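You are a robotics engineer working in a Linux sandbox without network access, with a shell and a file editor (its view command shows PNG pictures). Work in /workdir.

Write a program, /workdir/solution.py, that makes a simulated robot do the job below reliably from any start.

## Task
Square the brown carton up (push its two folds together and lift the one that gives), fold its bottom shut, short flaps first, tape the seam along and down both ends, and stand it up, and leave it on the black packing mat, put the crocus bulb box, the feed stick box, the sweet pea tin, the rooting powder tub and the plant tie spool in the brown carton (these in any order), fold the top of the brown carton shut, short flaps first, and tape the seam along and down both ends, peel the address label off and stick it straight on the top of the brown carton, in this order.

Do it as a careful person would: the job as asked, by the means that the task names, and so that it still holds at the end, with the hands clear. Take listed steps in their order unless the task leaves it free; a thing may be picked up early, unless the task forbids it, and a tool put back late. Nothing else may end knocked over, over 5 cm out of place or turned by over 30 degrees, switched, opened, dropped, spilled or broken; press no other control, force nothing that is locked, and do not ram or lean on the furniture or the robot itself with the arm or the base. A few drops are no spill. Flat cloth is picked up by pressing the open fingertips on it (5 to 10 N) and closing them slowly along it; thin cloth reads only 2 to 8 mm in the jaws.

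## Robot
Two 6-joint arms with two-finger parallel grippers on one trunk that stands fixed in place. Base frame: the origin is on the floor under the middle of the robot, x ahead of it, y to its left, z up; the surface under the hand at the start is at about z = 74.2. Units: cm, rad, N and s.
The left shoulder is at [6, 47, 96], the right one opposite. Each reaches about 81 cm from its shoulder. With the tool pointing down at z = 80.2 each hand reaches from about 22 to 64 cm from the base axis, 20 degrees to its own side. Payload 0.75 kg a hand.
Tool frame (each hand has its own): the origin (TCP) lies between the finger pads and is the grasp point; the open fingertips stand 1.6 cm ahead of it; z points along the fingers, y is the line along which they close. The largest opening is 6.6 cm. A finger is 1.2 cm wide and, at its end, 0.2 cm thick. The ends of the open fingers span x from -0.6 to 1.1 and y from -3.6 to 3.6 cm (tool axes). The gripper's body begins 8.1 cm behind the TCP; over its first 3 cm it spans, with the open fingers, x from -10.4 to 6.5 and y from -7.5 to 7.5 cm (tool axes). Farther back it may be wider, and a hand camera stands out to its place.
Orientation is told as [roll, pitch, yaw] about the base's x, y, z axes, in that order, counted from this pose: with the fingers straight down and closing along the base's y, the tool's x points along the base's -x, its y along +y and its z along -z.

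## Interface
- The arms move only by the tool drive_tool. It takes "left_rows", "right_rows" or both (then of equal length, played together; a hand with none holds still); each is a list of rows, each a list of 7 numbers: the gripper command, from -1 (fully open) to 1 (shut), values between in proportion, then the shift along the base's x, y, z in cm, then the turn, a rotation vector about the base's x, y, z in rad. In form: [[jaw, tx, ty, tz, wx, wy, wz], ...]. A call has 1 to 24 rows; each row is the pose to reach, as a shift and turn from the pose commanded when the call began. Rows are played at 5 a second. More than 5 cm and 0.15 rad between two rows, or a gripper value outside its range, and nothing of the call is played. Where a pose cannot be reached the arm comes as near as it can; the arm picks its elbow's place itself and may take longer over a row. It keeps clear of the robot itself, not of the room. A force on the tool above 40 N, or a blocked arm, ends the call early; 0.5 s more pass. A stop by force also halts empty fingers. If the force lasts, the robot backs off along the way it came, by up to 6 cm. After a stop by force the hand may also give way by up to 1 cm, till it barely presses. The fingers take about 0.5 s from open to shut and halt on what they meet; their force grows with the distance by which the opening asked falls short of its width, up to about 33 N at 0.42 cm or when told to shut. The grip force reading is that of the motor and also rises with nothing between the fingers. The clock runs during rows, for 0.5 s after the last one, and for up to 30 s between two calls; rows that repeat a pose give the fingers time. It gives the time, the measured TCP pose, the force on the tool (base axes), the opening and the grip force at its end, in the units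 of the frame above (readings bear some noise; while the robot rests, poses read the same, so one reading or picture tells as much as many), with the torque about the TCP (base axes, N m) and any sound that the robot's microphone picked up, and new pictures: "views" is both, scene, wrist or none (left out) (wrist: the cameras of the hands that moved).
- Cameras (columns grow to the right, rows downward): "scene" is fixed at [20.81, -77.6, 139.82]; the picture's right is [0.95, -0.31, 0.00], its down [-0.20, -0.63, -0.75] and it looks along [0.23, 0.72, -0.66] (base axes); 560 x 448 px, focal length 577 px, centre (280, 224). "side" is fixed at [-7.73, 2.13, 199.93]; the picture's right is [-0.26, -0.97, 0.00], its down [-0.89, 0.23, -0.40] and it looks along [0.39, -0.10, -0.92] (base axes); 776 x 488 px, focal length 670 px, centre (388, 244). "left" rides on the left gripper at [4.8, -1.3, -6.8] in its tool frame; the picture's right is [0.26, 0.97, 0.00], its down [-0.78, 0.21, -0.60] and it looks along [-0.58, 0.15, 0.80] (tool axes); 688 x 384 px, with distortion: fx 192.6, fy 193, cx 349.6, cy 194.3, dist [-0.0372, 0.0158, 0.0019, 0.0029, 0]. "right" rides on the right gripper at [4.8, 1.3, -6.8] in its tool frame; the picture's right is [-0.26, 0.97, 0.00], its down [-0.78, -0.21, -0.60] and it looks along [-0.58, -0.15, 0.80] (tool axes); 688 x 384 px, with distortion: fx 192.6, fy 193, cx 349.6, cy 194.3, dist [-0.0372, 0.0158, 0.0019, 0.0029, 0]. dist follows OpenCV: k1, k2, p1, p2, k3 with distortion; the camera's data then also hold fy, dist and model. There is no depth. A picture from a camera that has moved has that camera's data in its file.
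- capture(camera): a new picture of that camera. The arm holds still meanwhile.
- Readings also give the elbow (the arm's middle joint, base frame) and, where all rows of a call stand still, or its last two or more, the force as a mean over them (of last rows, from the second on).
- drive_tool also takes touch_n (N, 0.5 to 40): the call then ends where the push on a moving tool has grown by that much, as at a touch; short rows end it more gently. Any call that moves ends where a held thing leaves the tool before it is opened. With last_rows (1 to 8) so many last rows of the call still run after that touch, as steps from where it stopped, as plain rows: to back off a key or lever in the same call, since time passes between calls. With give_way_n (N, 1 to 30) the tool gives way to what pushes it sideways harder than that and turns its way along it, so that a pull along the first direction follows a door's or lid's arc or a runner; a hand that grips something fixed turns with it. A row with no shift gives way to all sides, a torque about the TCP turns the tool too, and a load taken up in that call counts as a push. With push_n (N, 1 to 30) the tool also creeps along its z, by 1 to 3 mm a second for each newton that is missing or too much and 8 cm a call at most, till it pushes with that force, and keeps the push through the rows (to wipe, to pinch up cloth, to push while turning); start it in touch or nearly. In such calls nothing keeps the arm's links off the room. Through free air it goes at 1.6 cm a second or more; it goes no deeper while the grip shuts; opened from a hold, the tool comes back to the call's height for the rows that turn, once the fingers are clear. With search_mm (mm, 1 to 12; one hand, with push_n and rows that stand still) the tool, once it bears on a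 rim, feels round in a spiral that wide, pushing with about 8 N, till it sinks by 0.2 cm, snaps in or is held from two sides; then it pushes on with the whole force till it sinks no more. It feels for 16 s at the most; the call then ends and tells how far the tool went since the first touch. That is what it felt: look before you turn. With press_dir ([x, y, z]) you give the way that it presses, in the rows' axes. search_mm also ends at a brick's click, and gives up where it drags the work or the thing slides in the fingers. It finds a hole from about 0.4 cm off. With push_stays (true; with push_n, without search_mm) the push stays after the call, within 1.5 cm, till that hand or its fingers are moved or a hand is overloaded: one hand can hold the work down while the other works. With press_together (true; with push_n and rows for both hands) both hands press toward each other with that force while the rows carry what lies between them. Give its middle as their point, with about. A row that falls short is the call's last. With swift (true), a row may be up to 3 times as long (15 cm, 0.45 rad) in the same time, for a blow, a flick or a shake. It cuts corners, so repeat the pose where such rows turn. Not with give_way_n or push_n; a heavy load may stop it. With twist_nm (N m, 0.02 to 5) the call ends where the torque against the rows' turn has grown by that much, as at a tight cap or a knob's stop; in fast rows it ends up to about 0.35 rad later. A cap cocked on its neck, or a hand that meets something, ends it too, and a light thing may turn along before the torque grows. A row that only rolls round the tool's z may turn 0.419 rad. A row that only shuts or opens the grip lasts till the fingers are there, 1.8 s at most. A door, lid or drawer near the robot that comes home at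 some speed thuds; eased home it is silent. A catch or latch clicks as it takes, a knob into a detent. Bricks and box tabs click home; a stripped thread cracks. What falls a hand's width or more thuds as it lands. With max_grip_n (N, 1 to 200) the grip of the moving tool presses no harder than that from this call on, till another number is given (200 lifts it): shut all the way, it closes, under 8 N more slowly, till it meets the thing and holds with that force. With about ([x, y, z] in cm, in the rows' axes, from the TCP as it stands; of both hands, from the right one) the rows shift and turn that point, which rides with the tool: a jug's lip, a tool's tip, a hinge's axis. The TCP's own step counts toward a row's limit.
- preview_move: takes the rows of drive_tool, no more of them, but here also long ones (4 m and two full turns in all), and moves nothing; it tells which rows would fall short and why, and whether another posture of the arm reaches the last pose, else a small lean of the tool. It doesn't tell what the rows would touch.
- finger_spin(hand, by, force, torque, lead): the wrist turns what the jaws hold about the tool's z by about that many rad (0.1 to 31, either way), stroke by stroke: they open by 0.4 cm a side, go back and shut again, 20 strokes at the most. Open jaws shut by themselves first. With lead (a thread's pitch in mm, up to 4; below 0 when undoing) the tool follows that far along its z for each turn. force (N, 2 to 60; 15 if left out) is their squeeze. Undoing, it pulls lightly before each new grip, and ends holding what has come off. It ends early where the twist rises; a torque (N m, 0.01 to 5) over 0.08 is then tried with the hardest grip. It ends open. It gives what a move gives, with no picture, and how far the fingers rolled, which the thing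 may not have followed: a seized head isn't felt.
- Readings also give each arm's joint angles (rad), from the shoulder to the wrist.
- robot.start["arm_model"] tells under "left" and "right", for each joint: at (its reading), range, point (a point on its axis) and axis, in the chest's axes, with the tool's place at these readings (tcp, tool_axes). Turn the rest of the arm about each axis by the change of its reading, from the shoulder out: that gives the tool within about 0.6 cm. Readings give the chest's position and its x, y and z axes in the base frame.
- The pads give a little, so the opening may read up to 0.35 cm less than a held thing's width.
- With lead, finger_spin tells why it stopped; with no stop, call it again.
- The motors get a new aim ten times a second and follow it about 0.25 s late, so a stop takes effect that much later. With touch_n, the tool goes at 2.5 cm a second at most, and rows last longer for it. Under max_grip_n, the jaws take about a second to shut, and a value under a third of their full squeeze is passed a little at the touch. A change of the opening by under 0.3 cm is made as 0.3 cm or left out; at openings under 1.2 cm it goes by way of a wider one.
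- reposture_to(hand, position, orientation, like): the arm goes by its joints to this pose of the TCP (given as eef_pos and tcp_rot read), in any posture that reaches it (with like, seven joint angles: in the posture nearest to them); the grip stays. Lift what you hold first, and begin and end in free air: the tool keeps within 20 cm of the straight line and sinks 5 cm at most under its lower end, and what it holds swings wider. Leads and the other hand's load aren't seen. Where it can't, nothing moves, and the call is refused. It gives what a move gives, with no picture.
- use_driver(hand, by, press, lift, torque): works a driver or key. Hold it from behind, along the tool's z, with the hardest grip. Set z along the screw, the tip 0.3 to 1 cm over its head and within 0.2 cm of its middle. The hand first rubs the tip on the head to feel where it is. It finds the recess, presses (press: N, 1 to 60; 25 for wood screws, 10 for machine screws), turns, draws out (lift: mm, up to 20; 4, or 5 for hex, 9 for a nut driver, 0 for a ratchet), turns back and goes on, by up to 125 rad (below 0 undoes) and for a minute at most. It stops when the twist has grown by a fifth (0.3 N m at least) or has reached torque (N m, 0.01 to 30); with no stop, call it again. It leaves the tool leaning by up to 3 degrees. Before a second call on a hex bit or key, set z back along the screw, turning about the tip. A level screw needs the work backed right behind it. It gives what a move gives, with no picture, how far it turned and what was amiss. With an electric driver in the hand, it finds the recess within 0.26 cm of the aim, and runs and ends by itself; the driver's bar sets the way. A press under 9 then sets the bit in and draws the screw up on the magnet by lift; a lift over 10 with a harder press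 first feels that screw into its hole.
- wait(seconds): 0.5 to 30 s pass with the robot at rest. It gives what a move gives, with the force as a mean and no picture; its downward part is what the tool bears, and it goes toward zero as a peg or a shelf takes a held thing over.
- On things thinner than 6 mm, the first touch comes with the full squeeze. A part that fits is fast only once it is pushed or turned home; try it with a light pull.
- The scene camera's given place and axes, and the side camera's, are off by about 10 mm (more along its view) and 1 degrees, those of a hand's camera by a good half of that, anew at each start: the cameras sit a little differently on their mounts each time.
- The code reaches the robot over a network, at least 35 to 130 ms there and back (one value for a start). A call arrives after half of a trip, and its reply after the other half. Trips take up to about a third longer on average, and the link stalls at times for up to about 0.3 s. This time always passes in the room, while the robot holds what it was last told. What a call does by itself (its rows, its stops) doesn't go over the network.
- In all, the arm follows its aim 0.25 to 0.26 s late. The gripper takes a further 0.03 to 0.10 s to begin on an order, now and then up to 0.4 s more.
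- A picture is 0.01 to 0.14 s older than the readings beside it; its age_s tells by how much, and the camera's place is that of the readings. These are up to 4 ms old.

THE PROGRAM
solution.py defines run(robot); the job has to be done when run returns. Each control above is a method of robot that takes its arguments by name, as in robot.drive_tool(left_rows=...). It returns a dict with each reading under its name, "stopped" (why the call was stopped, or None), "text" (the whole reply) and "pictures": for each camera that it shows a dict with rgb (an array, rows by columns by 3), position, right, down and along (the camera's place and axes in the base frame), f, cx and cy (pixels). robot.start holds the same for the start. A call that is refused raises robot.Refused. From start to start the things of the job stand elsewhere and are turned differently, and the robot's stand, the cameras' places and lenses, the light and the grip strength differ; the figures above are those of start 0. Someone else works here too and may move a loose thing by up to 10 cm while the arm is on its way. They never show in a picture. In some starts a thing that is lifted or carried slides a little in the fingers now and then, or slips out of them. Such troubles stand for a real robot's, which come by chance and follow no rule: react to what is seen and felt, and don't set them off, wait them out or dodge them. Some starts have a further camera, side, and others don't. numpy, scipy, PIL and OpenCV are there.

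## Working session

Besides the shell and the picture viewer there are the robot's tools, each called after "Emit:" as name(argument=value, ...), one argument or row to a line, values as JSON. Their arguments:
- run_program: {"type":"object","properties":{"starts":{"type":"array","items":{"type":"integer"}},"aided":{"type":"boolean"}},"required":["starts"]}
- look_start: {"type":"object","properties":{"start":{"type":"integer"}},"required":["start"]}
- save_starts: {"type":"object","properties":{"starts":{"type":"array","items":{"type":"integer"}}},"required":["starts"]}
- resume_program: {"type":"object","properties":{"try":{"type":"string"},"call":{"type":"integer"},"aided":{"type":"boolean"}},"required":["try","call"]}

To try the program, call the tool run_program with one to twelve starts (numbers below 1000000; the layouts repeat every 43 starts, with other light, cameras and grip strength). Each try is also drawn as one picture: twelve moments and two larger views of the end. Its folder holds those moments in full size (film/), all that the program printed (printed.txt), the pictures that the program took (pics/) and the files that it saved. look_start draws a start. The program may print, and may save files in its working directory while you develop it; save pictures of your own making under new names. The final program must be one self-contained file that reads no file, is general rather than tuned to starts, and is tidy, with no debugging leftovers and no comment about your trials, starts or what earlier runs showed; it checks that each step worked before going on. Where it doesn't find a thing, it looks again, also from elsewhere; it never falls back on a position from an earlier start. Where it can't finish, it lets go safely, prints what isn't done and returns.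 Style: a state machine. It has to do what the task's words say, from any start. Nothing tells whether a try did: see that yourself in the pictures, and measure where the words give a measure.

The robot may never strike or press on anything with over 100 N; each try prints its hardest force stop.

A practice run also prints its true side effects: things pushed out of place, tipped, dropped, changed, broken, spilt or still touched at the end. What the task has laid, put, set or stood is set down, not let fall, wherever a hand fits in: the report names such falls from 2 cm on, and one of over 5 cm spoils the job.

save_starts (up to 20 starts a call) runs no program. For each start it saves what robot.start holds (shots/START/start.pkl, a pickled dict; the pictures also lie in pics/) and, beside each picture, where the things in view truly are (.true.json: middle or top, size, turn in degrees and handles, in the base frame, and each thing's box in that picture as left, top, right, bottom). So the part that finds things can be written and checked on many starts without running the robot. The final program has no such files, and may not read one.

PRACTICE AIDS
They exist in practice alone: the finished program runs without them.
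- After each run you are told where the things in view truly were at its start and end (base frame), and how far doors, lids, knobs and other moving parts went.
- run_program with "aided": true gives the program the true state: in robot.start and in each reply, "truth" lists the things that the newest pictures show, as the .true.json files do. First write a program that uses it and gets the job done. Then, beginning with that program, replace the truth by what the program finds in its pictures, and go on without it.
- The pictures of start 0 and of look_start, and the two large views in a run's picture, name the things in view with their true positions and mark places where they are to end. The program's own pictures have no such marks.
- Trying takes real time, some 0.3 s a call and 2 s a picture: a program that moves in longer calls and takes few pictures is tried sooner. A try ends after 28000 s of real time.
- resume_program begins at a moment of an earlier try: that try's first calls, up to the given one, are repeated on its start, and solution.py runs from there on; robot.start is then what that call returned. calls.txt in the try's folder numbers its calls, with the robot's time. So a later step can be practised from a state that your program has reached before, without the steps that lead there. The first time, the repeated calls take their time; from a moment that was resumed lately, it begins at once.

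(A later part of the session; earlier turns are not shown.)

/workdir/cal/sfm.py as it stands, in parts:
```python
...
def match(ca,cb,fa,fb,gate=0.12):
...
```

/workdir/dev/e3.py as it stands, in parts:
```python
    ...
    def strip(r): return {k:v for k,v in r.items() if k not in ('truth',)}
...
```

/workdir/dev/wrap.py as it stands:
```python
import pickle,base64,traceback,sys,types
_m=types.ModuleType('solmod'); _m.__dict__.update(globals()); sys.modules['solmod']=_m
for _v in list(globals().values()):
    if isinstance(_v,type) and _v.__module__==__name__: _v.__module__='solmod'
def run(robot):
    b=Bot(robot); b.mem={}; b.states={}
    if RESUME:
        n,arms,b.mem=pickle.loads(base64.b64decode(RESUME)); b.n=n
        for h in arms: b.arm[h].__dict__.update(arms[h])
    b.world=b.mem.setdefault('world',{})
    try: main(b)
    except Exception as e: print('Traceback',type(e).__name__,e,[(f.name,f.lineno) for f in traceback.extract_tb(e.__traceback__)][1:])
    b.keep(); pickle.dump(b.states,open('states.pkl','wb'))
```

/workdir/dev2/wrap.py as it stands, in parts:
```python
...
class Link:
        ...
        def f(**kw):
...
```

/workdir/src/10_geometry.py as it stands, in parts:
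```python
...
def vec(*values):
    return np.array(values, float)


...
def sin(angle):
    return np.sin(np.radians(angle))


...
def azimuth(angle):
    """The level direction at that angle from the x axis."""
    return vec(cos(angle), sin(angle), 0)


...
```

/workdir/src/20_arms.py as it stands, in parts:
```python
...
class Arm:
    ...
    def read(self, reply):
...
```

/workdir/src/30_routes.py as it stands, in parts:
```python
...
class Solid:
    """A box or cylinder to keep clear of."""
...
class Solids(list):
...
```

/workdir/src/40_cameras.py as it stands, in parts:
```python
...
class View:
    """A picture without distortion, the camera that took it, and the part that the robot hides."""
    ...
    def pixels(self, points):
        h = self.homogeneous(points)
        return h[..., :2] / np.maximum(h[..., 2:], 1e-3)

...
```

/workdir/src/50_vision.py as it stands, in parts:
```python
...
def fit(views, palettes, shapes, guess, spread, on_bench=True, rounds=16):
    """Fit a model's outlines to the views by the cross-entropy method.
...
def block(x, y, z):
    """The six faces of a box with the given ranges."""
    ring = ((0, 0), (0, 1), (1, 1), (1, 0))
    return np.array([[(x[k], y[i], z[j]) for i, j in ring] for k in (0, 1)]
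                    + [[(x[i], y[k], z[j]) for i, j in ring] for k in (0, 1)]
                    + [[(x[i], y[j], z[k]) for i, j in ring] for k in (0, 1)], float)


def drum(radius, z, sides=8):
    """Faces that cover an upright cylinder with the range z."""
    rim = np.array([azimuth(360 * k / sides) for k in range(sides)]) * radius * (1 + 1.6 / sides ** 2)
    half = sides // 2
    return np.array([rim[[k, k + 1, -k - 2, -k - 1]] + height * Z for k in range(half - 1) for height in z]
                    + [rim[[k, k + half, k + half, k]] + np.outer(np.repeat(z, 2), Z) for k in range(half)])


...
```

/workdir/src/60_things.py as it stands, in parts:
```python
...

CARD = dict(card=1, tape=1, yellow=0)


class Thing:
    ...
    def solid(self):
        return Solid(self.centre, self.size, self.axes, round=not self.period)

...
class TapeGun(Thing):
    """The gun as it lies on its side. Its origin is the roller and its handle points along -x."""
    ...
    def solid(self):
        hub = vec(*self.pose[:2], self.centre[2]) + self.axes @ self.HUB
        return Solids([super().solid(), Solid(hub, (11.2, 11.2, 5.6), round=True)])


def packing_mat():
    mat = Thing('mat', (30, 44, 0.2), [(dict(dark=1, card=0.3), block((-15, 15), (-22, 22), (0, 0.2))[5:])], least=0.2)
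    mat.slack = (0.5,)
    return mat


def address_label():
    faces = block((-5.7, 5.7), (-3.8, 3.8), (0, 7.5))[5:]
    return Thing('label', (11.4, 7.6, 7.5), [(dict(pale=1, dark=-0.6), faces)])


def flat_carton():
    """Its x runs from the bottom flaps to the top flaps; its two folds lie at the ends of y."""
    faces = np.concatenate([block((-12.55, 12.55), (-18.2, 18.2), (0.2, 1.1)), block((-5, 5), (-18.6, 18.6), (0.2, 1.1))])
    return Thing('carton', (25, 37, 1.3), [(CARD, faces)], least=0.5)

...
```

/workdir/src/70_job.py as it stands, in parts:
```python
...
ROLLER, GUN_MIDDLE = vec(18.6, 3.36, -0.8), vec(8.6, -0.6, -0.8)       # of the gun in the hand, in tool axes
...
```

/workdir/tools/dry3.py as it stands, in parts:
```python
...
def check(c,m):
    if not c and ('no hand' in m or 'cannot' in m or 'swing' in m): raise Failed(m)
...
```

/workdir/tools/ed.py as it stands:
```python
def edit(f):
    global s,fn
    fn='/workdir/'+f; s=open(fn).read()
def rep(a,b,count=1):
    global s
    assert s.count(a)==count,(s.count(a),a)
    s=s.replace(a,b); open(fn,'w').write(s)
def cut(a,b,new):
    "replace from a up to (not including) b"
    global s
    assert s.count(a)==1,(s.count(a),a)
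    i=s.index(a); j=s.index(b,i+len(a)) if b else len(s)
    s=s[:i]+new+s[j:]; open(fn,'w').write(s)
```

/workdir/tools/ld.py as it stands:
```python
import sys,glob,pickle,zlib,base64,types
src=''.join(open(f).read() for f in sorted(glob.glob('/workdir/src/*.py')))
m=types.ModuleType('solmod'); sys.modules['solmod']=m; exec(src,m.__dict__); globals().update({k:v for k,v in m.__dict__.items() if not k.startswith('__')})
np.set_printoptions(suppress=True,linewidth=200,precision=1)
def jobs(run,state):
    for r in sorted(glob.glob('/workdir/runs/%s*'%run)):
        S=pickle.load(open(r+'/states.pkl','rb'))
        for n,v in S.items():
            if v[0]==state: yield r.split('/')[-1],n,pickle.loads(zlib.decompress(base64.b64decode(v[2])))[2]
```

```bash
cd /workdir && cat > tmp/g4.py <<'E'
import re,sys,glob
for d in sorted(glob.glob('runs/%s_*'%sys.argv[1])):
    print('\n'+d[-2:],end='')
    for l in open(d+'/log.txt'):
        l=l.strip()
        if m:=re.match(r'#(\d+) try (\w)',l): print('\n  ',m[2],m[1],end=' ')
        elif m:=re.match(r'#\d+ seat (\S+) \[(.*)\] w(\S+)',l): print('<%s z%s w%s>'%(m[1],m[2].split()[2],m[3][:3]),end=' ')
        elif m:=re.match(r'#\d+ heard (.*)',l): print(m[1].replace('rip','r').replace('snap','S').replace(', ',''),end=' ')
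        elif m:=re.match(r'#lags (\S+)',l): print('L%.1f'%float(m[1]),end=' ')
        elif re.match(r'[ABC] ',l): print('|',l[2:],end='')
E
python3 tmp/g4.py 196
```

```text
57
   B 162 <0.1 z-1.4 w1.8> L12.4 r r <1.2 z-1.6 w1.8> r rr rrr r <-0.8 z-2. w1.8> L13.1 r r S | ok
   C 244 <10.3 z-2.6 w1.8> L12.7 r | not stick to an end wallS 
   A 313 <1.6 z-0.6 w2.2> L11.8 r r <8.7 z-1.2 w2.2> Sr rr rrr r <4.9 z-1.5 w2.2> L12.5 | not stick to an end wallS 
   B 405 <5.6 z-1.7 w1.9> L12.4 r r <5.7 z-1.8 w1.8> r Srr r | not stick along the seamS 
66
   B 170 <-0.5 z-1.3 w2.0> L12.4 r r <-0.5 z-1.3 w2.0> r rr rrrr r <-1.5 z-1.1 w2.0> L13.1 r S | ok
   C 254 <-2.5 z-1.8 w1.8> L12.4 r r <-3.6 z-1.6 w1.8> rr rrrr r <-4.7 z-1.5 w1.8> L13.1 r S | ok
   A 346 <-0.1 z-1.1 w2.0> L12.4 r r <0.6 z-1.1 w2.0> r rr rrr r <-0.6 z-1. w2.0> L13.1 r S | ok
   B 428 <-0.8 z-2. w1.8> L12.1 r r <-1.1 z-2. w1.8> rr rrrr r <-2.4 z-1.8 w1.8> L13.1 r S | ok
67
   B 114 <2.0 z-1.5 w1.9> L12.4 r r <0.9 z-1.5 w1.9> r rr rrrr r <-0.2 z-1.3 w1.9> L13.4 r S | ok
   C 195 <-1.7 z-1.8 w1.8> L12.1 r r r <-2.5 z-1.7 w1.8> rr rrrr r <-3.7 z-1.6 w1.8> L13.4 r S | ok
   A 286 <1.8 z-1. w2.0> L12.1 r r <1.8 z-1.1 w2.0> r rr rrrr r <1.1 z-1.1 w2.0> L13.4 r S | ok
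   B 368 <6.5 z-2.5 w2.3> L12.4 r r <7.0 z-2.5 w1.8> r r rrrr r <4.1 z-2.4 w1.7> L14.0 r S | ok
69
   C 119 <-2.0 z-1.9 w1.8> L12.1 r r <-2.9 z-1.8 w1.8> r rr rrr r <-4.6 z-1.1 w1.8> L13.1 r S | ok
   A 205 <-1.0 z-0.9 w2.1> L12.1 r r r <-0.6 z-0.9 w2.2> rr rrr r <-3.5 z-0.1 w2.1> L12.8 rr S | ok
   B 297 <-1.5 z-1.7 w1.8> L12.4 r r <-1.4 z-1.7 w1.8> r rr rrrr r <-3.9 z-1. w1.8> L13.4 r S | ok
   C 381 <-0.0 z-0.9 w2.1> L11.5 r r <-0.5 z-0.9 w2.1> rr rrrr <-1.7 z-0.2 w2.1> L11.9 r r S | ok
70
   B 196 <0.5 z-2.1 w1.8> L12.1 r r <0.7 z-2.1 w1.8> r rr r rrr r <0.2 z-2.2 w1.8> L13.1 r S | ok
   C 280 <-1.2 z-2.7 w1.7> L12.4 r r <-1.5 z-2.6 w1.7> r rr rrrr r <-2.4 z-2.7 w1.7> L13.4 r S | ok
   A 369 <-0.2 z-1.2 w2.0> L12.1 r r <-0.5 z-1.2 w2.0> r rr rrrr r <-0.9 z-1.2 w2.0> L13.1 r S | ok
   B 451 <-0.8 z-2.2 w1.8> L12.1 r r <-0.5 z-2.2 w1.8> r r rrrr r <-0.9 z-2.2 w1.8> L13.1 r S | ok
71
   C 187 <-1.3 z-2.2 w1.8> L12.1 r r <-2.0 z-2.1 w1.8> r r r rrr r <-2.9 z-2. w1.8> L13.1 r S | ok
   A 271 <-0.1 z-1.3 w2.1> L11.8 r r <0.2 z-1.4 w2.1> r r rrrr r <0.2 z-1.3 w2.0> L12.8 r S | ok
   B 363 <-0.2 z-2. w1.8> L12.1 r r <0.6 z-2.1 w1.8> r rr rrrr r <-1.2 z-2.1 w1.8> L13.1 r S | ok
   C 448 <-1.8 z-2.2 w1.8> L11.8 r r <0.2 z-2.6 w1.8> r rr rrr r <-1.8 z-2.3 w1.8> L13.1 r S | ok
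72
   A 162 <0.1 z-1.5 w2.1> L12.1 r r <0.4 z-1.6 w2.0> r r rrrr r <-2.1 z-1.4 w2.0> L13.1 r S | ok
   B 243 <-0.6 z-2.2 w1.8> L12.1 r | the tape does not catchS 
   C 315 <0.0 z-2. w1.9> L12.4 r r <0.5 z-2. w1.9> r rr rrr r <-4.1 z-1.7 w1.9> L13.4 rr S | ok
   A 396 <-0.4 z-1.5 w2.0> L12.1 r r <2.9 z-1.9 w2.0> r rr rrr r <1.3 z-1.8 w2.0> L13.1 rr S | ok
73
   C 159 <-1.0 z-2.3 w1.8> L12.4 r r <-0.8 z-2.3 w1.8> r rr r rrr r <-3.5 z-2. w1.8> L13.1 r S | ok
   A 240 <-0.8 z-1.3 w2.0> L12.1 r r <0.4 z-1.5 w2.0> r rr rrrr r <-2.2 z-1.1 w2.0> L12.8 r S | ok
   B 327 <-0.5 z-2.3 w1.8> L12.4 r r <-0.4 z-2.4 w1.8> r r rrrr r <-2.7 z-2.1 w1.8> L13.1 r r S | ok
   C 411 <-1.0 z-2.3 w1.8> L12.1 r r <-0.9 z-2.3 w1.8> r rr rrr r <-5.0 z-1.9 w1.8> L12.8 r S | ok
74
   A 173 <-1.5 z-1.1 w2.2> L12.4 r r r <4.4 z-1.6 w2.1> r rr rrr r <-1.0 z-0.8 w2.1> L13.1 | not stick to an end wallS 
   B 263 <-0.7 z-1.9 w1.8> L12.1 r r <0.3 z-2. w1.8> r rr rrr r <-3.4 z-1.4 w1.8> L13.4 r S | ok
   C 355 <-0.8 z-2. w1.8> L12.1 r r r <-0.1 z-2. w1.8> r rr rrr r <-3.0 z-1.6 w1.8> L13.4 r S | ok
   A 440 <-1.2 z-1.1 w2.1> L12.1 r r <6.6 z-1.7 w2.1> Sr rr rrr r <1.3 z-1. w2.2> L12.8 r S |  is not cut in one piece
75
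   B 130 <-2.7 z-0.2 w2.1> L12.1 r r <-4.5 z-0.1 w2.1> r rr rrr r <-6.7 z-0.1 w2.1> L12.8 r S | ok
   C 217 <-1.5 z-1.7 w1.8> L12.1 r r <-1.0 z-1.7 w1.8> r rr rrrr r <-2.7 z-2. w1.8> L13.1 r S | ok
   A 311 <-0.2 z-0.6 w2.0> L12.1 r r <0.5 z-0.8 w2.0> r rr rrrr r <-0.5 z-1. w2.0> L13.1 r S | ok
   B 390 <-3.8 z-0.6 w2.0> r L12.1 | the tape does not catchS 
77
   B 148 <-1.4 z-0.7 w2.1> L11.8 r r <-2.3 z-0.6 w2.1> rr rrrr <-3.6 z-0.2 w2.1> L12.2 r S | ok
   C 238 <-2.5 z-1.5 w2.0> L12.1 r r <-3.6 z-1.4 w2.0> r rr r rrr r <-6.3 z-0.8 w2.0> L13.1 rr S | okthud 
   A 328 <1.0 z-1.2 w2.1> L11.8 r r <2.9 z-1.4 w2.1> rr rrrr <1.8 z-1. w2.1> L11.9 r S | ok
   B 419 <-3.4 z-1.5 w1.9> L12.4 r r <-4.1 z-1.4 w1.9> r rr rrr r <-7.2 z-0.8 w1.9> L13.1 r r S | ok
78
   C 159 <-1.0 z-2.2 w1.8> L12.4 r r <-0.8 z-2.2 w1.8> r rr rrrr r <-3.5 z-1.4 w1.8> L13.1 rr S | ok
   A 241 <-1.5 z-1.5 w2.1> L12.1 r r <-1.0 z-1.5 w2.1> r rr rrr r <-5.2 z-0.5 w2.1> L12.8 rr S | ok
   B 330 <-0.7 z-2.3 w1.8> L12.4 r r <-0.9 z-2.2 w1.8> r rr r rrr r <-3.6 z-1.4 w1.8> L13.4 r S | ok
   C 412 <0.8 z-2.3 w2.0> L12.7 | the tape does not catchr S 
```

```bash
cd /workdir && cat > tmp/seatld.py <<'E'
exec(open('tools/ld.py').read())
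def load(f):
    tag,var,out,g,p,tool,pose,rim,w=pickle.load(open(f,'rb')); V={}
    for d in out:
        v=View.__new__(View); vars(v).update(d); v.rgb=cv2.imdecode(d['rgb'],1); n=v.size[0]*v.size[1]
        v.open=np.unpackbits(d['open'])[:n].reshape(v.size).astype(bool); v.inside=np.unpackbits(d['inside'])[:n].reshape(v.size).astype(bool); V[v.name]=v
    s=(p+tool@ROLLER-vec(*pose[:2],rim))@azimuth(pose[2])
    return dict(f=f[9:16]+f[-7:-4],var=var,V=V,g=g,p=p,tool=tool,k=0 if s>13.5 else 1 if s>0 else 2,w=w,pose=pose)
S=[load(f) for f in sorted(glob.glob('runs/196_*/seat*.pkl'))]
E
python3 - <<'E'
exec(open('tmp/seatld.py').read())
print(len(S)); ims=[]
for d in S[4:7]+S[40:43]:
    v=d['V']['left']; im=v.rgb[:,:,::-1].copy(); im[~v.open]=im[~v.open]*0.7+np.array([60,0,0]); ims.append(im[:,90:610])
cv2.imwrite('tmp/a.png',np.vstack([np.hstack(ims[:3]),np.hstack(ims[3:])]))
E
```

```text
68
```

View /workdir/tmp/a.png

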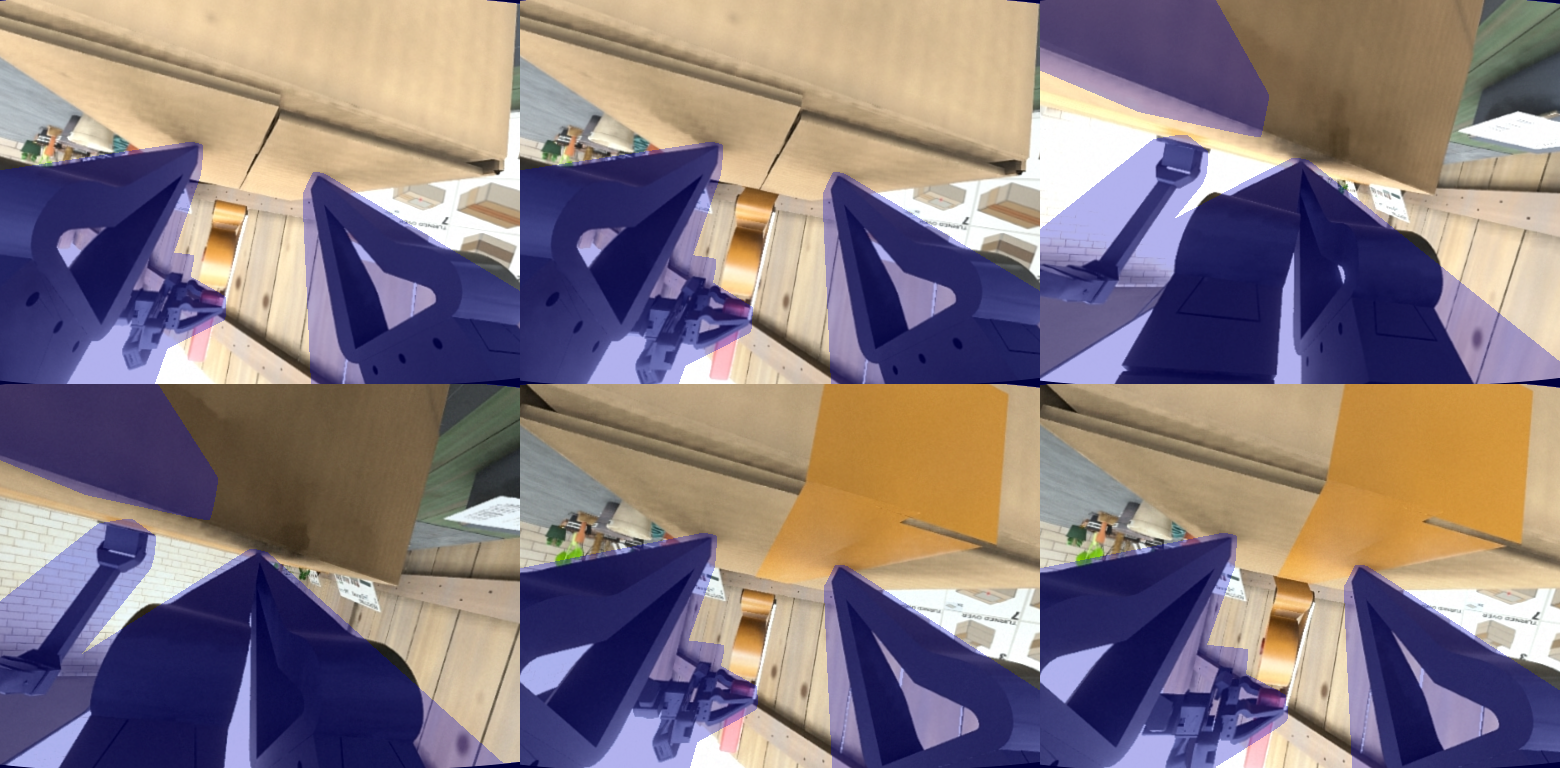

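```bash
cd /workdir && cat > tmp/ih3.py <<'E'
exec(open('tmp/seatld.py').read())
import time
def truth(d):
    g,p,tool=d['g'],d['p'],d['tool']
    h=(vec(*g['handles'][0])-p)@tool; c=(vec(*g['centre'])-p)@tool-h; th=np.degrees((c[2]-0.23)/9.35)
    return th,h[2]+22.9*sin(th)
PARTS=[(dict(red=1,dark=0),block((-10.6,2.3),(-1,1),(-1.45,1.45))),
       (dict(tape=1,card=-0.5,dark=0),np.concatenate([drum(5.6,(-2.4,2.4),12)+vec(8.3,-3,0),drum(1.5,(-2.4,2.4))+vec(18.6,3.36,0)]))]
def shapes_of(d):
    def shapes(P):
        R=d['tool']@Rotation.from_rotvec(np.radians(P[:,3:6])).as_matrix()
        return [np.einsum('cij,fkj->cfki',R,f)+(d['p']+P[:,:3]@d['tool'].T)[:,None,None] for _,f in PARTS]
    return shapes
if __name__=='__main__':
  for cams in sys.argv[1:]:
    E=[]; ims=[]
    for d in S:
        if d['k']==2 and 'left' in cams: continue
        V=[d['V'][c] for c in cams.split(',')]; sh=shapes_of(d); phi=-5.5*(d['var']=='A')
        P,c,a=fit(V,[p for p,_ in PARTS],sh,(0,0,-1.5,phi,1,0),(.3,.2,.8,1.5,3,1.5),on_bench=False,rounds=20)
        t=truth(d); R=Rotation.from_rotvec(np.radians(P[3:])).as_matrix(); e=(-P[4]-t[0],P[2]+18.6*R[2,0]-t[1]); E.append((d['k'],*e,*c,*a,P[3]-phi,P[5]))
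        if 'left' not in cams and d['k']<2: continue
        print(d['f'][5:],d['var'],d['k'],'%.1f e%.1f z%.1f'%(t[0],*e),c.round(2).tolist(),end='; ')
        v=V[0]; im=v.rgb[:,:,::-1].copy(); F=np.concatenate([f[0] for f in sh(P[None])])
        for f in F: cv2.polylines(im,[(v.pixels(f)*16).astype(np.int32)],True,(255,255,0),1,cv2.LINE_AA,4)
        u,w=v.pixels(F.mean((0,1))[None])[0].astype(int); im=cv2.copyMakeBorder(im,200,200,200,200,0); ims.append(im[w+80:w+330,u+135:u+265])
    E=np.array(E); print('\n',cams)
    for k in range(3):
        if (E[:,0]==k).any(): print(k,'mean',E[E[:,0]==k,1:].mean(0).round(2).tolist(),'sd',E[E[:,0]==k,1:].std(0).round(2).tolist())
    ims=ims[::len(ims)//24 or 1][:24]; ims+=[0*ims[0]]*(24-len(ims)); cv2.imwrite('tmp/a.png',np.vstack([np.hstack(ims[:12]),np.hstack(ims[12:])]))
E
python3 tmp/ih3.py left
```

```text
57192 B 0 0.1 e-0.2 z-0.1 [0.42, 0.53]; 57210 B 1 1.2 e-0.3 z-0.1 [0.36, 0.55]; 57279 C 0 10.3 e-0.3 z0.1 [0.41, 0.47]; 66200 B 0 -0.5 e0.5 z0.4 [0.47, 0.41]; 66220 B 1 -0.5 e-0.3 z0.2 [0.41, 0.51]; 66291 C 0 -2.5 e1.1 z0.7 [0.43, 0.38]; 66311 C 1 -3.6 e0.6 z0.3 [0.38, 0.52]; 67144 B 0 2.0 e-0.4 z0.1 [0.45, 0.53]; 67162 B 1 0.9 e-0.5 z0.0 [0.4, 0.51]; 67232 C 0 -1.7 e-0.1 z0.2 [0.38, 0.46]; 67253 C 1 -2.5 e-0.6 z-0.1 [0.37, 0.53]; 69149 C 0 -2.0 e-0.4 z-0.1 [0.35, 0.33]; 69170 C 1 -2.9 e-0.3 z-0.1 [0.38, 0.38]; 69240 A 0 -1.0 e0.5 z0.3 [0.38, 0.36]; 69261 A 1 -0.6 e0.1 z0.0 [0.26, 0.39]; 70226 B 0 0.5 e-0.0 z0.2 [0.44, 0.44]; 70245 B 1 0.7 e-0.5 z0.1 [0.34, 0.51]; 70317 C 0 -1.2 e0.5 z0.4 [0.38, 0.43]; 70335 C 1 -1.5 e0.7 z0.4 [0.3, 0.52]; 71218 C 0 -1.3 e0.2 z0.6 [0.42, 0.47]; 71236 C 1 -2.0 e-0.2 z0.3 [0.38, 0.5]; 71305 A 0 -0.1 e-0.6 z0.1 [0.41, 0.49]; 71327 A 1 0.2 e-0.7 z0.0 [0.4, 0.5]; 72189 A 0 0.1 e-1.6 z0.3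 [0.35, 0.49]; 72208 A 1 0.4 e-0.9 z0.5 [0.36, 0.54]; 72278 B 0 -0.6 e-0.4 z0.7 [0.33, 0.51]; 73189 C 0 -1.0 e-0.8 z0.2 [0.36, 0.52]; 73206 C 1 -0.8 e-0.0 z0.3 [0.34, 0.5]; 73272 A 0 -0.8 e-0.8 z0.2 [0.39, 0.49]; 73291 A 1 0.4 e-0.7 z0.1 [0.39, 0.5]; 74202 A 0 -1.5 e0.4 z0.7 [0.44, 0.52]; 74224 A 1 4.4 e0.9 z0.8 [0.46, 0.5]; 74300 B 0 -0.7 e-0.7 z0.2 [0.42, 0.51]; 74321 B 1 0.3 e-0.8 z0.0 [0.41, 0.5]; 75162 B 0 -2.7 e1.1 z0.4 [0.45, 0.47]; 75182 B 1 -4.5 e0.7 z0.3 [0.42, 0.45]; 75254 C 0 -1.5 e-0.2 z-0.2 [0.37, 0.46]; 75275 C 1 -1.0 e-0.4 z-0.3 [0.35, 0.51]; 77180 B 0 -1.4 e1.2 z0.7 [0.45, 0.43]; 77201 B 1 -2.3 e1.5 z0.7 [0.45, 0.57]; 77274 C 0 -2.5 e0.5 z0.5 [0.42, 0.5]; 77293 C 1 -3.6 e1.0 z0.6 [0.44, 0.5]; 78189 C 0 -1.0 e-0.6 z0.5 [0.39, 0.5]; 78207 C 1 -0.8 e-0.1 z0.6 [0.39, 0.52]; 78275 A 0 -1.5 e0.2 z0.8 [0.42, 0.48]; 78294 A 1 -1.0 e0.7 z1.0 [0.38, 0.47]; 
 left
0 mean [-0.04, 0.33, 0.41, 0.47, 33.17, 70.7, -0.22, 0.59] sd [0.67, 0.27, 0.04, 0.05, 0.71, 1.12, 1.27, 0.69]
1 mean [-0.01, 0.26, 0.38, 0.5, 32.22, 71.5, -0.66, -1.34] sd [0.66, 0.32, 0.05, 0.04, 1.84, 0.78, 0.66, 1.03]
```

View /workdir/tmp/a.png

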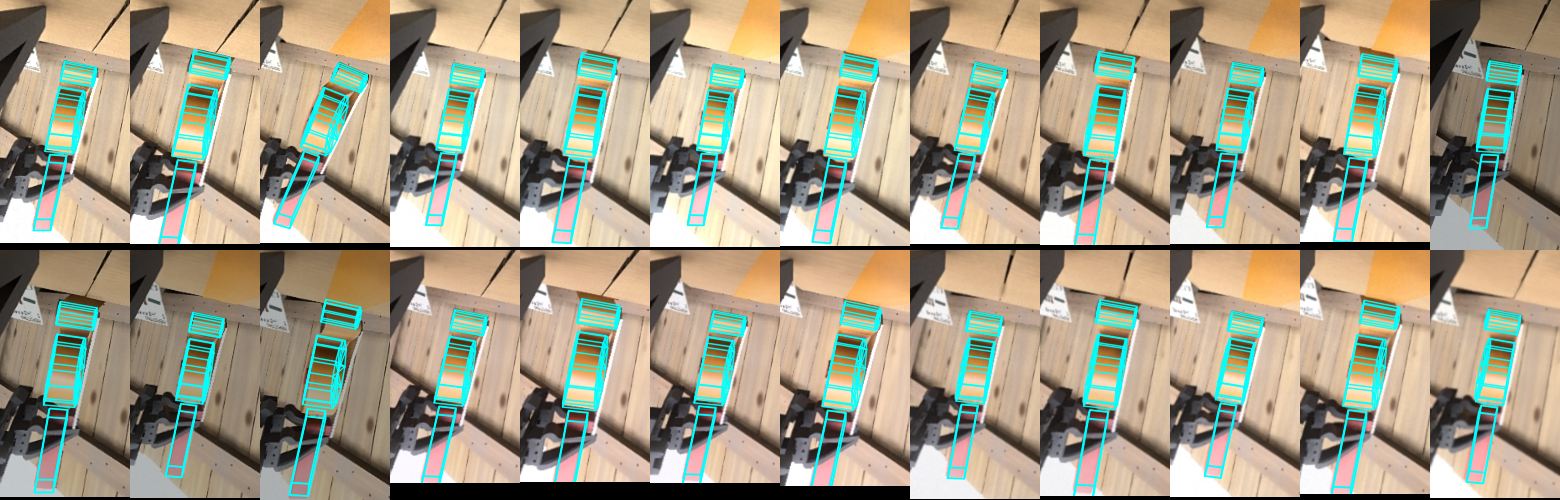

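```bash
cd /workdir && python3 tmp/ih3.py scene
```

```text
57221 B 2 -0.8 e-19.7 z-12.6 [0.0, 0.09]; 66231 B 2 -1.5 e0.6 z0.3 [0.31, 0.48]; 66322 C 2 -4.7 e0.7 z0.3 [0.29, 0.48]; 67173 B 2 -0.2 e1.4 z0.5 [0.46, 0.21]; 67264 C 2 -3.7 e1.6 z0.7 [0.44, 0.21]; 69181 C 2 -4.6 e3.4 z0.6 [0.01, 0.34]; 69272 A 2 -3.5 e-0.4 z-0.4 [0.08, 0.34]; 70256 B 2 0.2 e0.9 z0.5 [0.4, 0.28]; 70346 C 2 -2.4 e3.8 z1.5 [0.39, 0.24]; 71247 C 2 -2.9 e1.7 z1.2 [0.08, 0.17]; 71338 A 2 0.2 e-1.1 z0.1 [0.09, 0.18]; 72219 A 2 -2.1 e2.3 z1.1 [0.13, 0.26]; 73217 C 2 -3.5 e6.6 z3.2 [0.46, 0.06]; 73302 A 2 -2.2 e5.3 z2.5 [0.52, 0.07]; 74235 A 2 -1.0 e-3.2 z-1.1 [0.31, 0.44]; 74332 B 2 -3.4 e0.2 z0.3 [0.3, 0.43]; 75193 B 2 -6.7 e1.9 z0.9 [0.17, 0.28]; 75286 C 2 -2.7 e0.8 z0.6 [0.05, 0.27]; 77212 B 2 -3.6 e0.1 z0.5 [0.39, 0.29]; 77304 C 2 -6.3 e0.6 z0.6 [0.36, 0.29]; 78218 C 2 -3.5 e1.5 z0.8 [0.45, 0.16]; 78305 A 2 -5.2 e1.3 z0.5 [0.44, 0.15]; 
 scene
0 mean [-0.49, 0.16, 0.31, 0.22, 20.16, 101.22, 0.47, 0.47] sd [2.9, 1.72, 0.17, 0.12, 9.82, 26.19, 1.87, 1.37]
1 mean [-0.1, 0.31, 0.33, 0.21, 24.03, 100.97, -0.16, 1.01] sd [2.67, 1.18, 0.16, 0.1, 6.95, 24.16, 1.86, 1.36]
2 mean [0.47, 0.11, 0.28, 0.26, 33.49, 96.92, 0.18, 1.99] sd [4.83, 2.91, 0.17, 0.12, 9.81, 26.24, 1.96, 3.05]
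```

View /workdir/tmp/a.png

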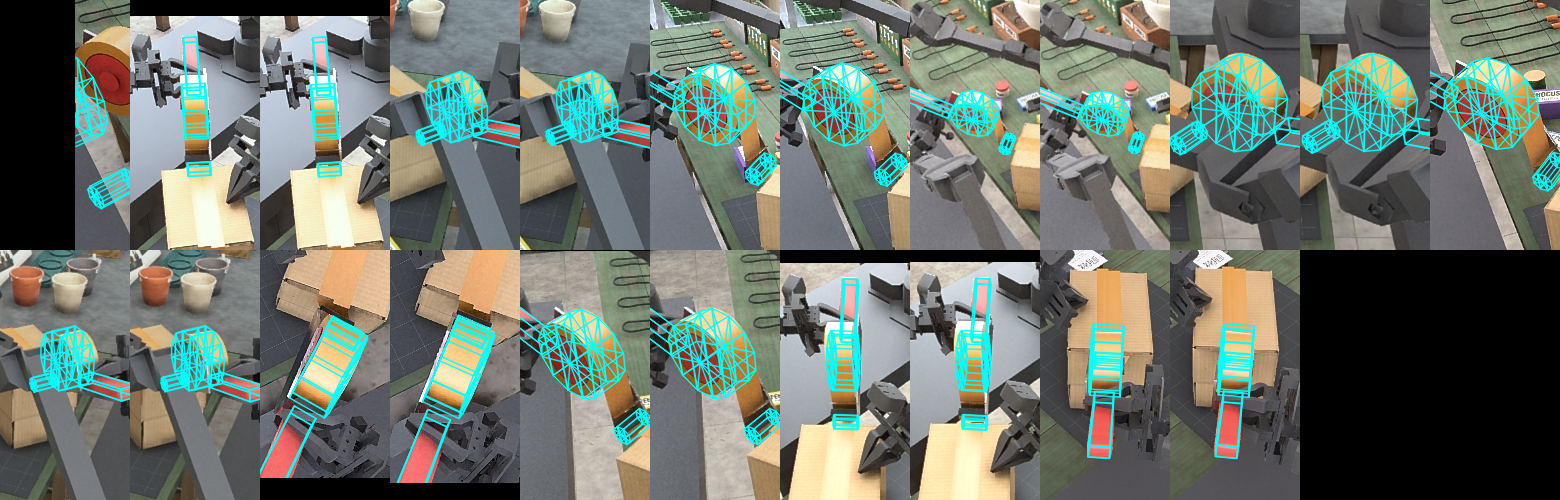

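```bash
cd /workdir && grep -n -B4 -A6 thud runs/196_start77/log.txt | cut -c1-200; grep -h -E 'MOVED|STOP|REACH' runs/196_*/log.txt | grep -v 'brown carton by' | cut -c1-170 | head -40; grep -c thud runs/196_*/log.txt runs/172_*/log.txt | grep -v ':0'; awk '$1>=308 && $1<=330' runs/196_start77/calls.txt | cut -c1-100
```

```text
57-#lags 13.099999999999994 [-1 -2 -2 -2 -1  0  3]
58-  #314 heard rrip
59-  #316 heard snap
60-C ok
61:  #319 heard thud
62-#328 try A
63-#333 see carton [ 36.6 -10.7 -45.    2.7  90.   90.   84.2  82. ] q1.6 moved 0.7 carton off [ 0.4 -0.1 -1. ]_[42.3 -5.8 86.8] y134 t90 bbf90 bw92 fbf90 lbf96 lw87 rbf92 rtf0 rw87
64-#346 see carton [ 36.7 -10.7 -45.    2.6  90.   90.   84.8  90. ] q1.7 moved 1.7 carton off [ 0.3 -0.  -1. ]_[42.4 -5.6 86.8] y134 t90 bbf90 btf0 bw92 fbf90 lbf96 rbf92 rtf0 rw87
65-#350 see tape gun [ 55.2 -46.   15. ] q0.5 moved 2.6 None
66-#351 see tape gun [ 62.5 -48.4  -6.9] q0.8 moved 6.2 None
67-#351 see tape gun [ 64.5 -44.8   3.7] q1.8 moved 7.1 None
  #141 STOP stopped in row 1 (right hand): the held thing left the tool; the commanded pose is now the measured one
  #154 STOP stopped in row 1 (right hand): the held thing left the tool; the commanded pose is now the measured one
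  #308 MOVED red tape gun by [ 0.3  1.3  0.  -7.   0. ] in seal>free_hands>put_gun_back
  #111 STOP stopped in row 1 (right hand): the held thing left the tool; the commanded pose is now the measured one
  #233 MOVED red tape gun by [ 0.5 -0.5  0.6  2.   9. ] in take_gun>take_gun>set_opening
  #188 STOP stopped in row 1 (right hand): the held thing left the tool; the commanded pose is now the measured one
  #166 STOP stopped in row 1 (right hand): the held thing left the tool; the commanded pose is now the measured one
  #179 STOP stopped in row 1 (right hand): the held thing left the tool; the commanded pose is now the measured one
  #154 STOP stopped in row 1 (right hand): the held thing left the tool; the commanded pose is now the measured one
  #138 STOP stopped in row 1 (right hand): the held thing left the tool; the commanded pose is now the measured one
  #109 STOP stopped in row 1 (right hand): the held thing left the tool; the commanded pose is now the measured one
  #122 STOP stopped in row 1 (right hand): the held thing left the tool; the commanded pose is now the measured one
  #127 STOP stopped in row 1 (right hand): the held thing left the tool; the commanded pose is now the measured one
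  #30 MOVED crocus bulb box by [1.9 5.9 0.  1.  0. ] in pick_up>hover_over>travel
  #32 MOVED crocus bulb box by [0.9 3.  0.  0.  0. ] in free_hands>draw_back
  #138 STOP stopped in row 1 (right hand): the held thing left the tool; the commanded pose is now the measured one
runs/196_start77/log.txt:1
308 515.3 s drive_tool
309 516.1 s drive_tool
310 516.9 s drive_tool
311 517.7 s drive_tool
312 518.5 s drive_tool
313 520.5 s drive_tool
314 522.9 s drive_tool
315 523.9 s drive_tool
316 529.3 s drive_tool
317 531.5 s drive_tool
318 533.5 s drive_tool
319 540.6 s drive_tool
320 542.0 s drive_tool
321 547.4 s drive_tool
322 549.4 s drive_tool
323 550.8 s drive_tool
324 552.0 s drive_tool
325 553.1 s drive_tool
326 555.0 s drive_tool
327 559.3 s reposture_to
328 563.2 s drive_tool
329 566.1 s drive_tool
330 566.1 s capture
```

```bash
cd /workdir && cat > tmp/e.py <<'E'
exec(open('tools/ed.py').read()); edit('src/60_things.py')
rep("""        return Solids([super().solid(), Solid(hub, (11.2, 11.2, 5.6), round=True)])
""","""        return Solids([super().solid(), Solid(hub, (11.2, 11.2, 5.6), round=True)])

    @staticmethod
    def seat(views, arm):
        \"\"\"Where the handle sits in the arm's fingers, and by how much the gun has swivelled about them.\"\"\"
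        handle = block((-10.6, 2.3), (-1, 1), (-1.45, 1.45))
        tape = np.concatenate([drum(5.6, (-2.4, 2.4), 12) + vec(8.3, -3, 0), drum(1.5, (-2.4, 2.4)) + ROLLER])

        def shapes(poses):
            axes = arm.tool @ Rotation.from_rotvec(poses[:, 3:], degrees=True).as_matrix()
            return [np.einsum('cij,fkj->cfki', axes, faces) + (arm.p + poses[:, :3] @ arm.tool.T)[:, None, None]
                    for faces in (handle, tape)]

        pose, contrasts, _ = fit(views, [dict(red=1, dark=0), dict(tape=1, card=-0.5, dark=0)], shapes,
                                 (0, 0, -1.8, 0, 1, 0), (0.6, 0.2, 0.8, 1.5, 3, 1.5), on_bench=False, rounds=20)
        check(contrasts.min() > 0.15, 'the tape gun is not to be seen in the hand')
        return pose[:3] * [1, 0, 1], pose[4]
""")
rep("""CARD = dict(card=1, tape=1, yellow=0)
""","""CARD = dict(card=1, tape=1, yellow=0)
ROLLER = vec(18.6, 3.36, 0)             # of the tape gun, from where its handle is held, in tool axes
""")
E
python3 tmp/e.py; python3 - <<'E'
exec(open('tmp/seatld.py').read())
from types import SimpleNamespace as NS
E=[]
for d in S:
    if d['k']==2 or d['var']=='A': continue
    g,p,tool=d['g'],d['p'],d['tool']
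    h=(vec(*g['handles'][0])-p)@tool; c=(vec(*g['centre'])-p)@tool-h; th=np.degrees((c[2]-0.23)/9.35)
    at,sw=TapeGun.seat([d['V']['left']],NS(p=p,tool=tool)); E.append((d['k'],at[0],h[0]+4.4,at[0]-h[0]-4.4,-sw-th))
E=np.array(E)
for k in (0,1): print(E[E[:,0]==k].mean(0).round(2).tolist(),E[E[:,0]==k].std(0).round(2).tolist())
E
grep -n 'ROLLER\|GUN_MIDDLE\|GUN_BALLS' src/*.py dev2/wrap.py tmp/look.py | cut -c1-190
```

```text
[0.0, 0.2, 0.05, 0.16, 1.02] [0.0, 0.22, 0.26, 0.14, 0.48]
[1.0, 0.76, 0.03, 0.73, 1.16] [0.0, 0.46, 0.16, 0.54, 0.7]
src/60_things.py:4:ROLLER = vec(18.6, 3.36, 0)             # of the tape gun, from where its handle is held, in tool axes
src/60_things.py:110:        tape = np.concatenate([drum(5.6, (-2.4, 2.4), 12) + vec(8.3, -3, 0), drum(1.5, (-2.4, 2.4)) + ROLLER])
src/70_job.py:14:ROLLER, GUN_MIDDLE = vec(18.6, 3.36, -0.8), vec(8.6, -0.6, -0.8)       # of the gun in the hand, in tool axes
src/70_job.py:18:GUN_BALLS = np.array([[*ROLLER, 3.2], [15, 1, -.9, 3.5], [-4.9, 0, -.9, 2.5], [-9, 0, -.9, 2]]
src/70_job.py:718:        right.point, right.load = ROLLER * [1, 0, 1], (0.001, ZERO)
src/70_job.py:723:        right.point = ROLLER + 2.9 * Z
src/70_job.py:738:        right.point, right.load = ROLLER + 2.9 * Z, (0.003, ZERO)
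src/70_job.py:741:        right.load, right.carried = (0.005, GUN_MIDDLE), GUN_BALLS
src/70_job.py:750:        robot.travel({right: Goal(stops[0][0] + 6.7 * Z, stops[0][1], 0, ROLLER + 2.9 * Z)})
tmp/look.py:27:    if self.in_hand: self.robot.travel({self.right:Goal(*self.on_seam(22,8,-10)[:2],0,ROLLER)})
```

```bash
cd /workdir && wc -l src/*.py && sed -n 1,60p src/70_job.py
```

```text
   169 src/10_geometry.py
   277 src/20_arms.py
   157 src/30_routes.py
   228 src/40_cameras.py
   169 src/50_vision.py
   216 src/60_things.py
   964 src/70_job.py
  2180 total
# ---------------------------------------------------------------------------- the job

SURVEY = [(34, 16, 100, 0, 0, 0), (25, 11, 106, -15, -20, 55), (24, 15, 94, -35, 15, 55), (33, 38, 98, -35, 25, 50),
          (30, 30, 104, 0, -15, 0), (32, 35, 108, 20, -25, -60), (34, 17, 93, 35, 20, -55), (28, 42, 102, 0, 0, -25)]
PITCHES = (0, -10, -20, 10, -30, 20, -40, -50)         # of a hand that takes a thing; below 0 toward its camera
ROLLS = (0, 10, -10, 18, -18)           # of that hand; a low box yields to it
TRIES = 6
FOLD_HOLDS = (19, 0.9), (23, 1.1), (19, 0.7)           # left hand's lean, right one's height: the folds give only if pushed between the layers
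HOVER, NEAR, FLOOR_Z = 5.0, 18.0, 75.0
SPLAYED = -40.0                         # how the long top flaps rest while the carton is packed
SLOTS = {'feed stick box': (3.4, 0.2, 16), 'crocus bulb box': (-3.0, 0.55, -12), 'sweet pea tin': (3.7, 2.75, 10),
         'rooting powder tub': (-2.8, 4.2, -5), 'plant tie spool': (3.2, 4.8, 5)}     # across, above the floor, hand's roll
CLOSING_YAW = -45.0                     # of the seam, for which both hands reach all flaps
ROLLER, GUN_MIDDLE = vec(18.6, 3.36, -0.8), vec(8.6, -0.6, -0.8)       # of the gun in the hand, in tool axes
SKEW = 2.4                              # by which the squared carton stays off square
BALANCED = 22.5                         # the tilt at which the gun stands on its roller by itself
LABEL_BALLS = np.array([[0, -1, 5, 4], [0, -3, 8, 4]])
GUN_BALLS = np.array([[*ROLLER, 3.2], [15, 1, -.9, 3.5], [-4.9, 0, -.9, 2.5], [-9, 0, -.9, 2]]
                     + [[*vec(8.1, -2.3, -.9) + 3.2 * azimuth(angle), 3.3] for angle in range(0, 360, 60)])


def gun_tool(yaw, tilt):
    """Tool axes that stand the gun on its roller over a seam at that yaw, the handle tilted to lead the way."""
    return frame(azimuth(yaw + 90), azimuth(yaw) * sin(tilt) - Z * cos(tilt))


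def label_tool(yaw, dip=22.0):
    """Tool axes with the fingers one above the other, pointing along that yaw and a little down."""
    return leaning(-azimuth(yaw), 90 - dip, azimuth(yaw + 90))


def astride(thing, place, turn, pitch, roll=0.0):
    """A goal for the fingers on both sides of a thing that stands at place (x, y, yaw, z)."""
    x, y, yaw, z = place
    tool = about(Z, yaw + turn) @ about(X, roll) @ about(Y, pitch) @ DOWN
    return Goal(vec(x, y, z + max(0.8, thing.size[2] - 2, 0.3 + FULL_WIDTH / 2 * abs(sin(roll)))), tool)


def survey_goal(arm, x, y, z, roll, pitch, yaw):
    """A pose of the left hand, or its mirror image for the right one."""
    s = -SIGN[arm.side]
    return Goal(vec(x, s * (y + 3) - 3, z), about(Z, s * yaw) @ about(X, s * roll) @ about(Y, pitch) @ DOWN, point=ZERO)


def furniture(mat):
    """What stands fixed round a mat that has its middle there."""
    return dict(table=Solid((60, 0, TABLE_Z - 10), (200, 300, 20.2)), stand=STAND, pole=Solid((-8, 0, 120), (10, 10, 90)),
                planter=Solids(Solid(mat + vec(18.5, 48, 25 + up + 25), (width, width, 50), round=True)
                               for up, width in ((0, 19), (5, 21.5), (10, 24))),
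                leaflet=Solid(mat + vec(36.5, 19, 10.5), (10, 43, 31), about(Y, 30)))


class Job:
    """The state machine. Each state is a method that returns the name of the next one."""

    def __init__(self, link):
        self.robot = Robot(link)
        self.eyes = Eyes(self.robot)
        self.left, self.right = self.robot.arms
        self.mat, self.gun, self.label, self.carton = packing_mat(), TapeGun(), address_label(), flat_carton()
```

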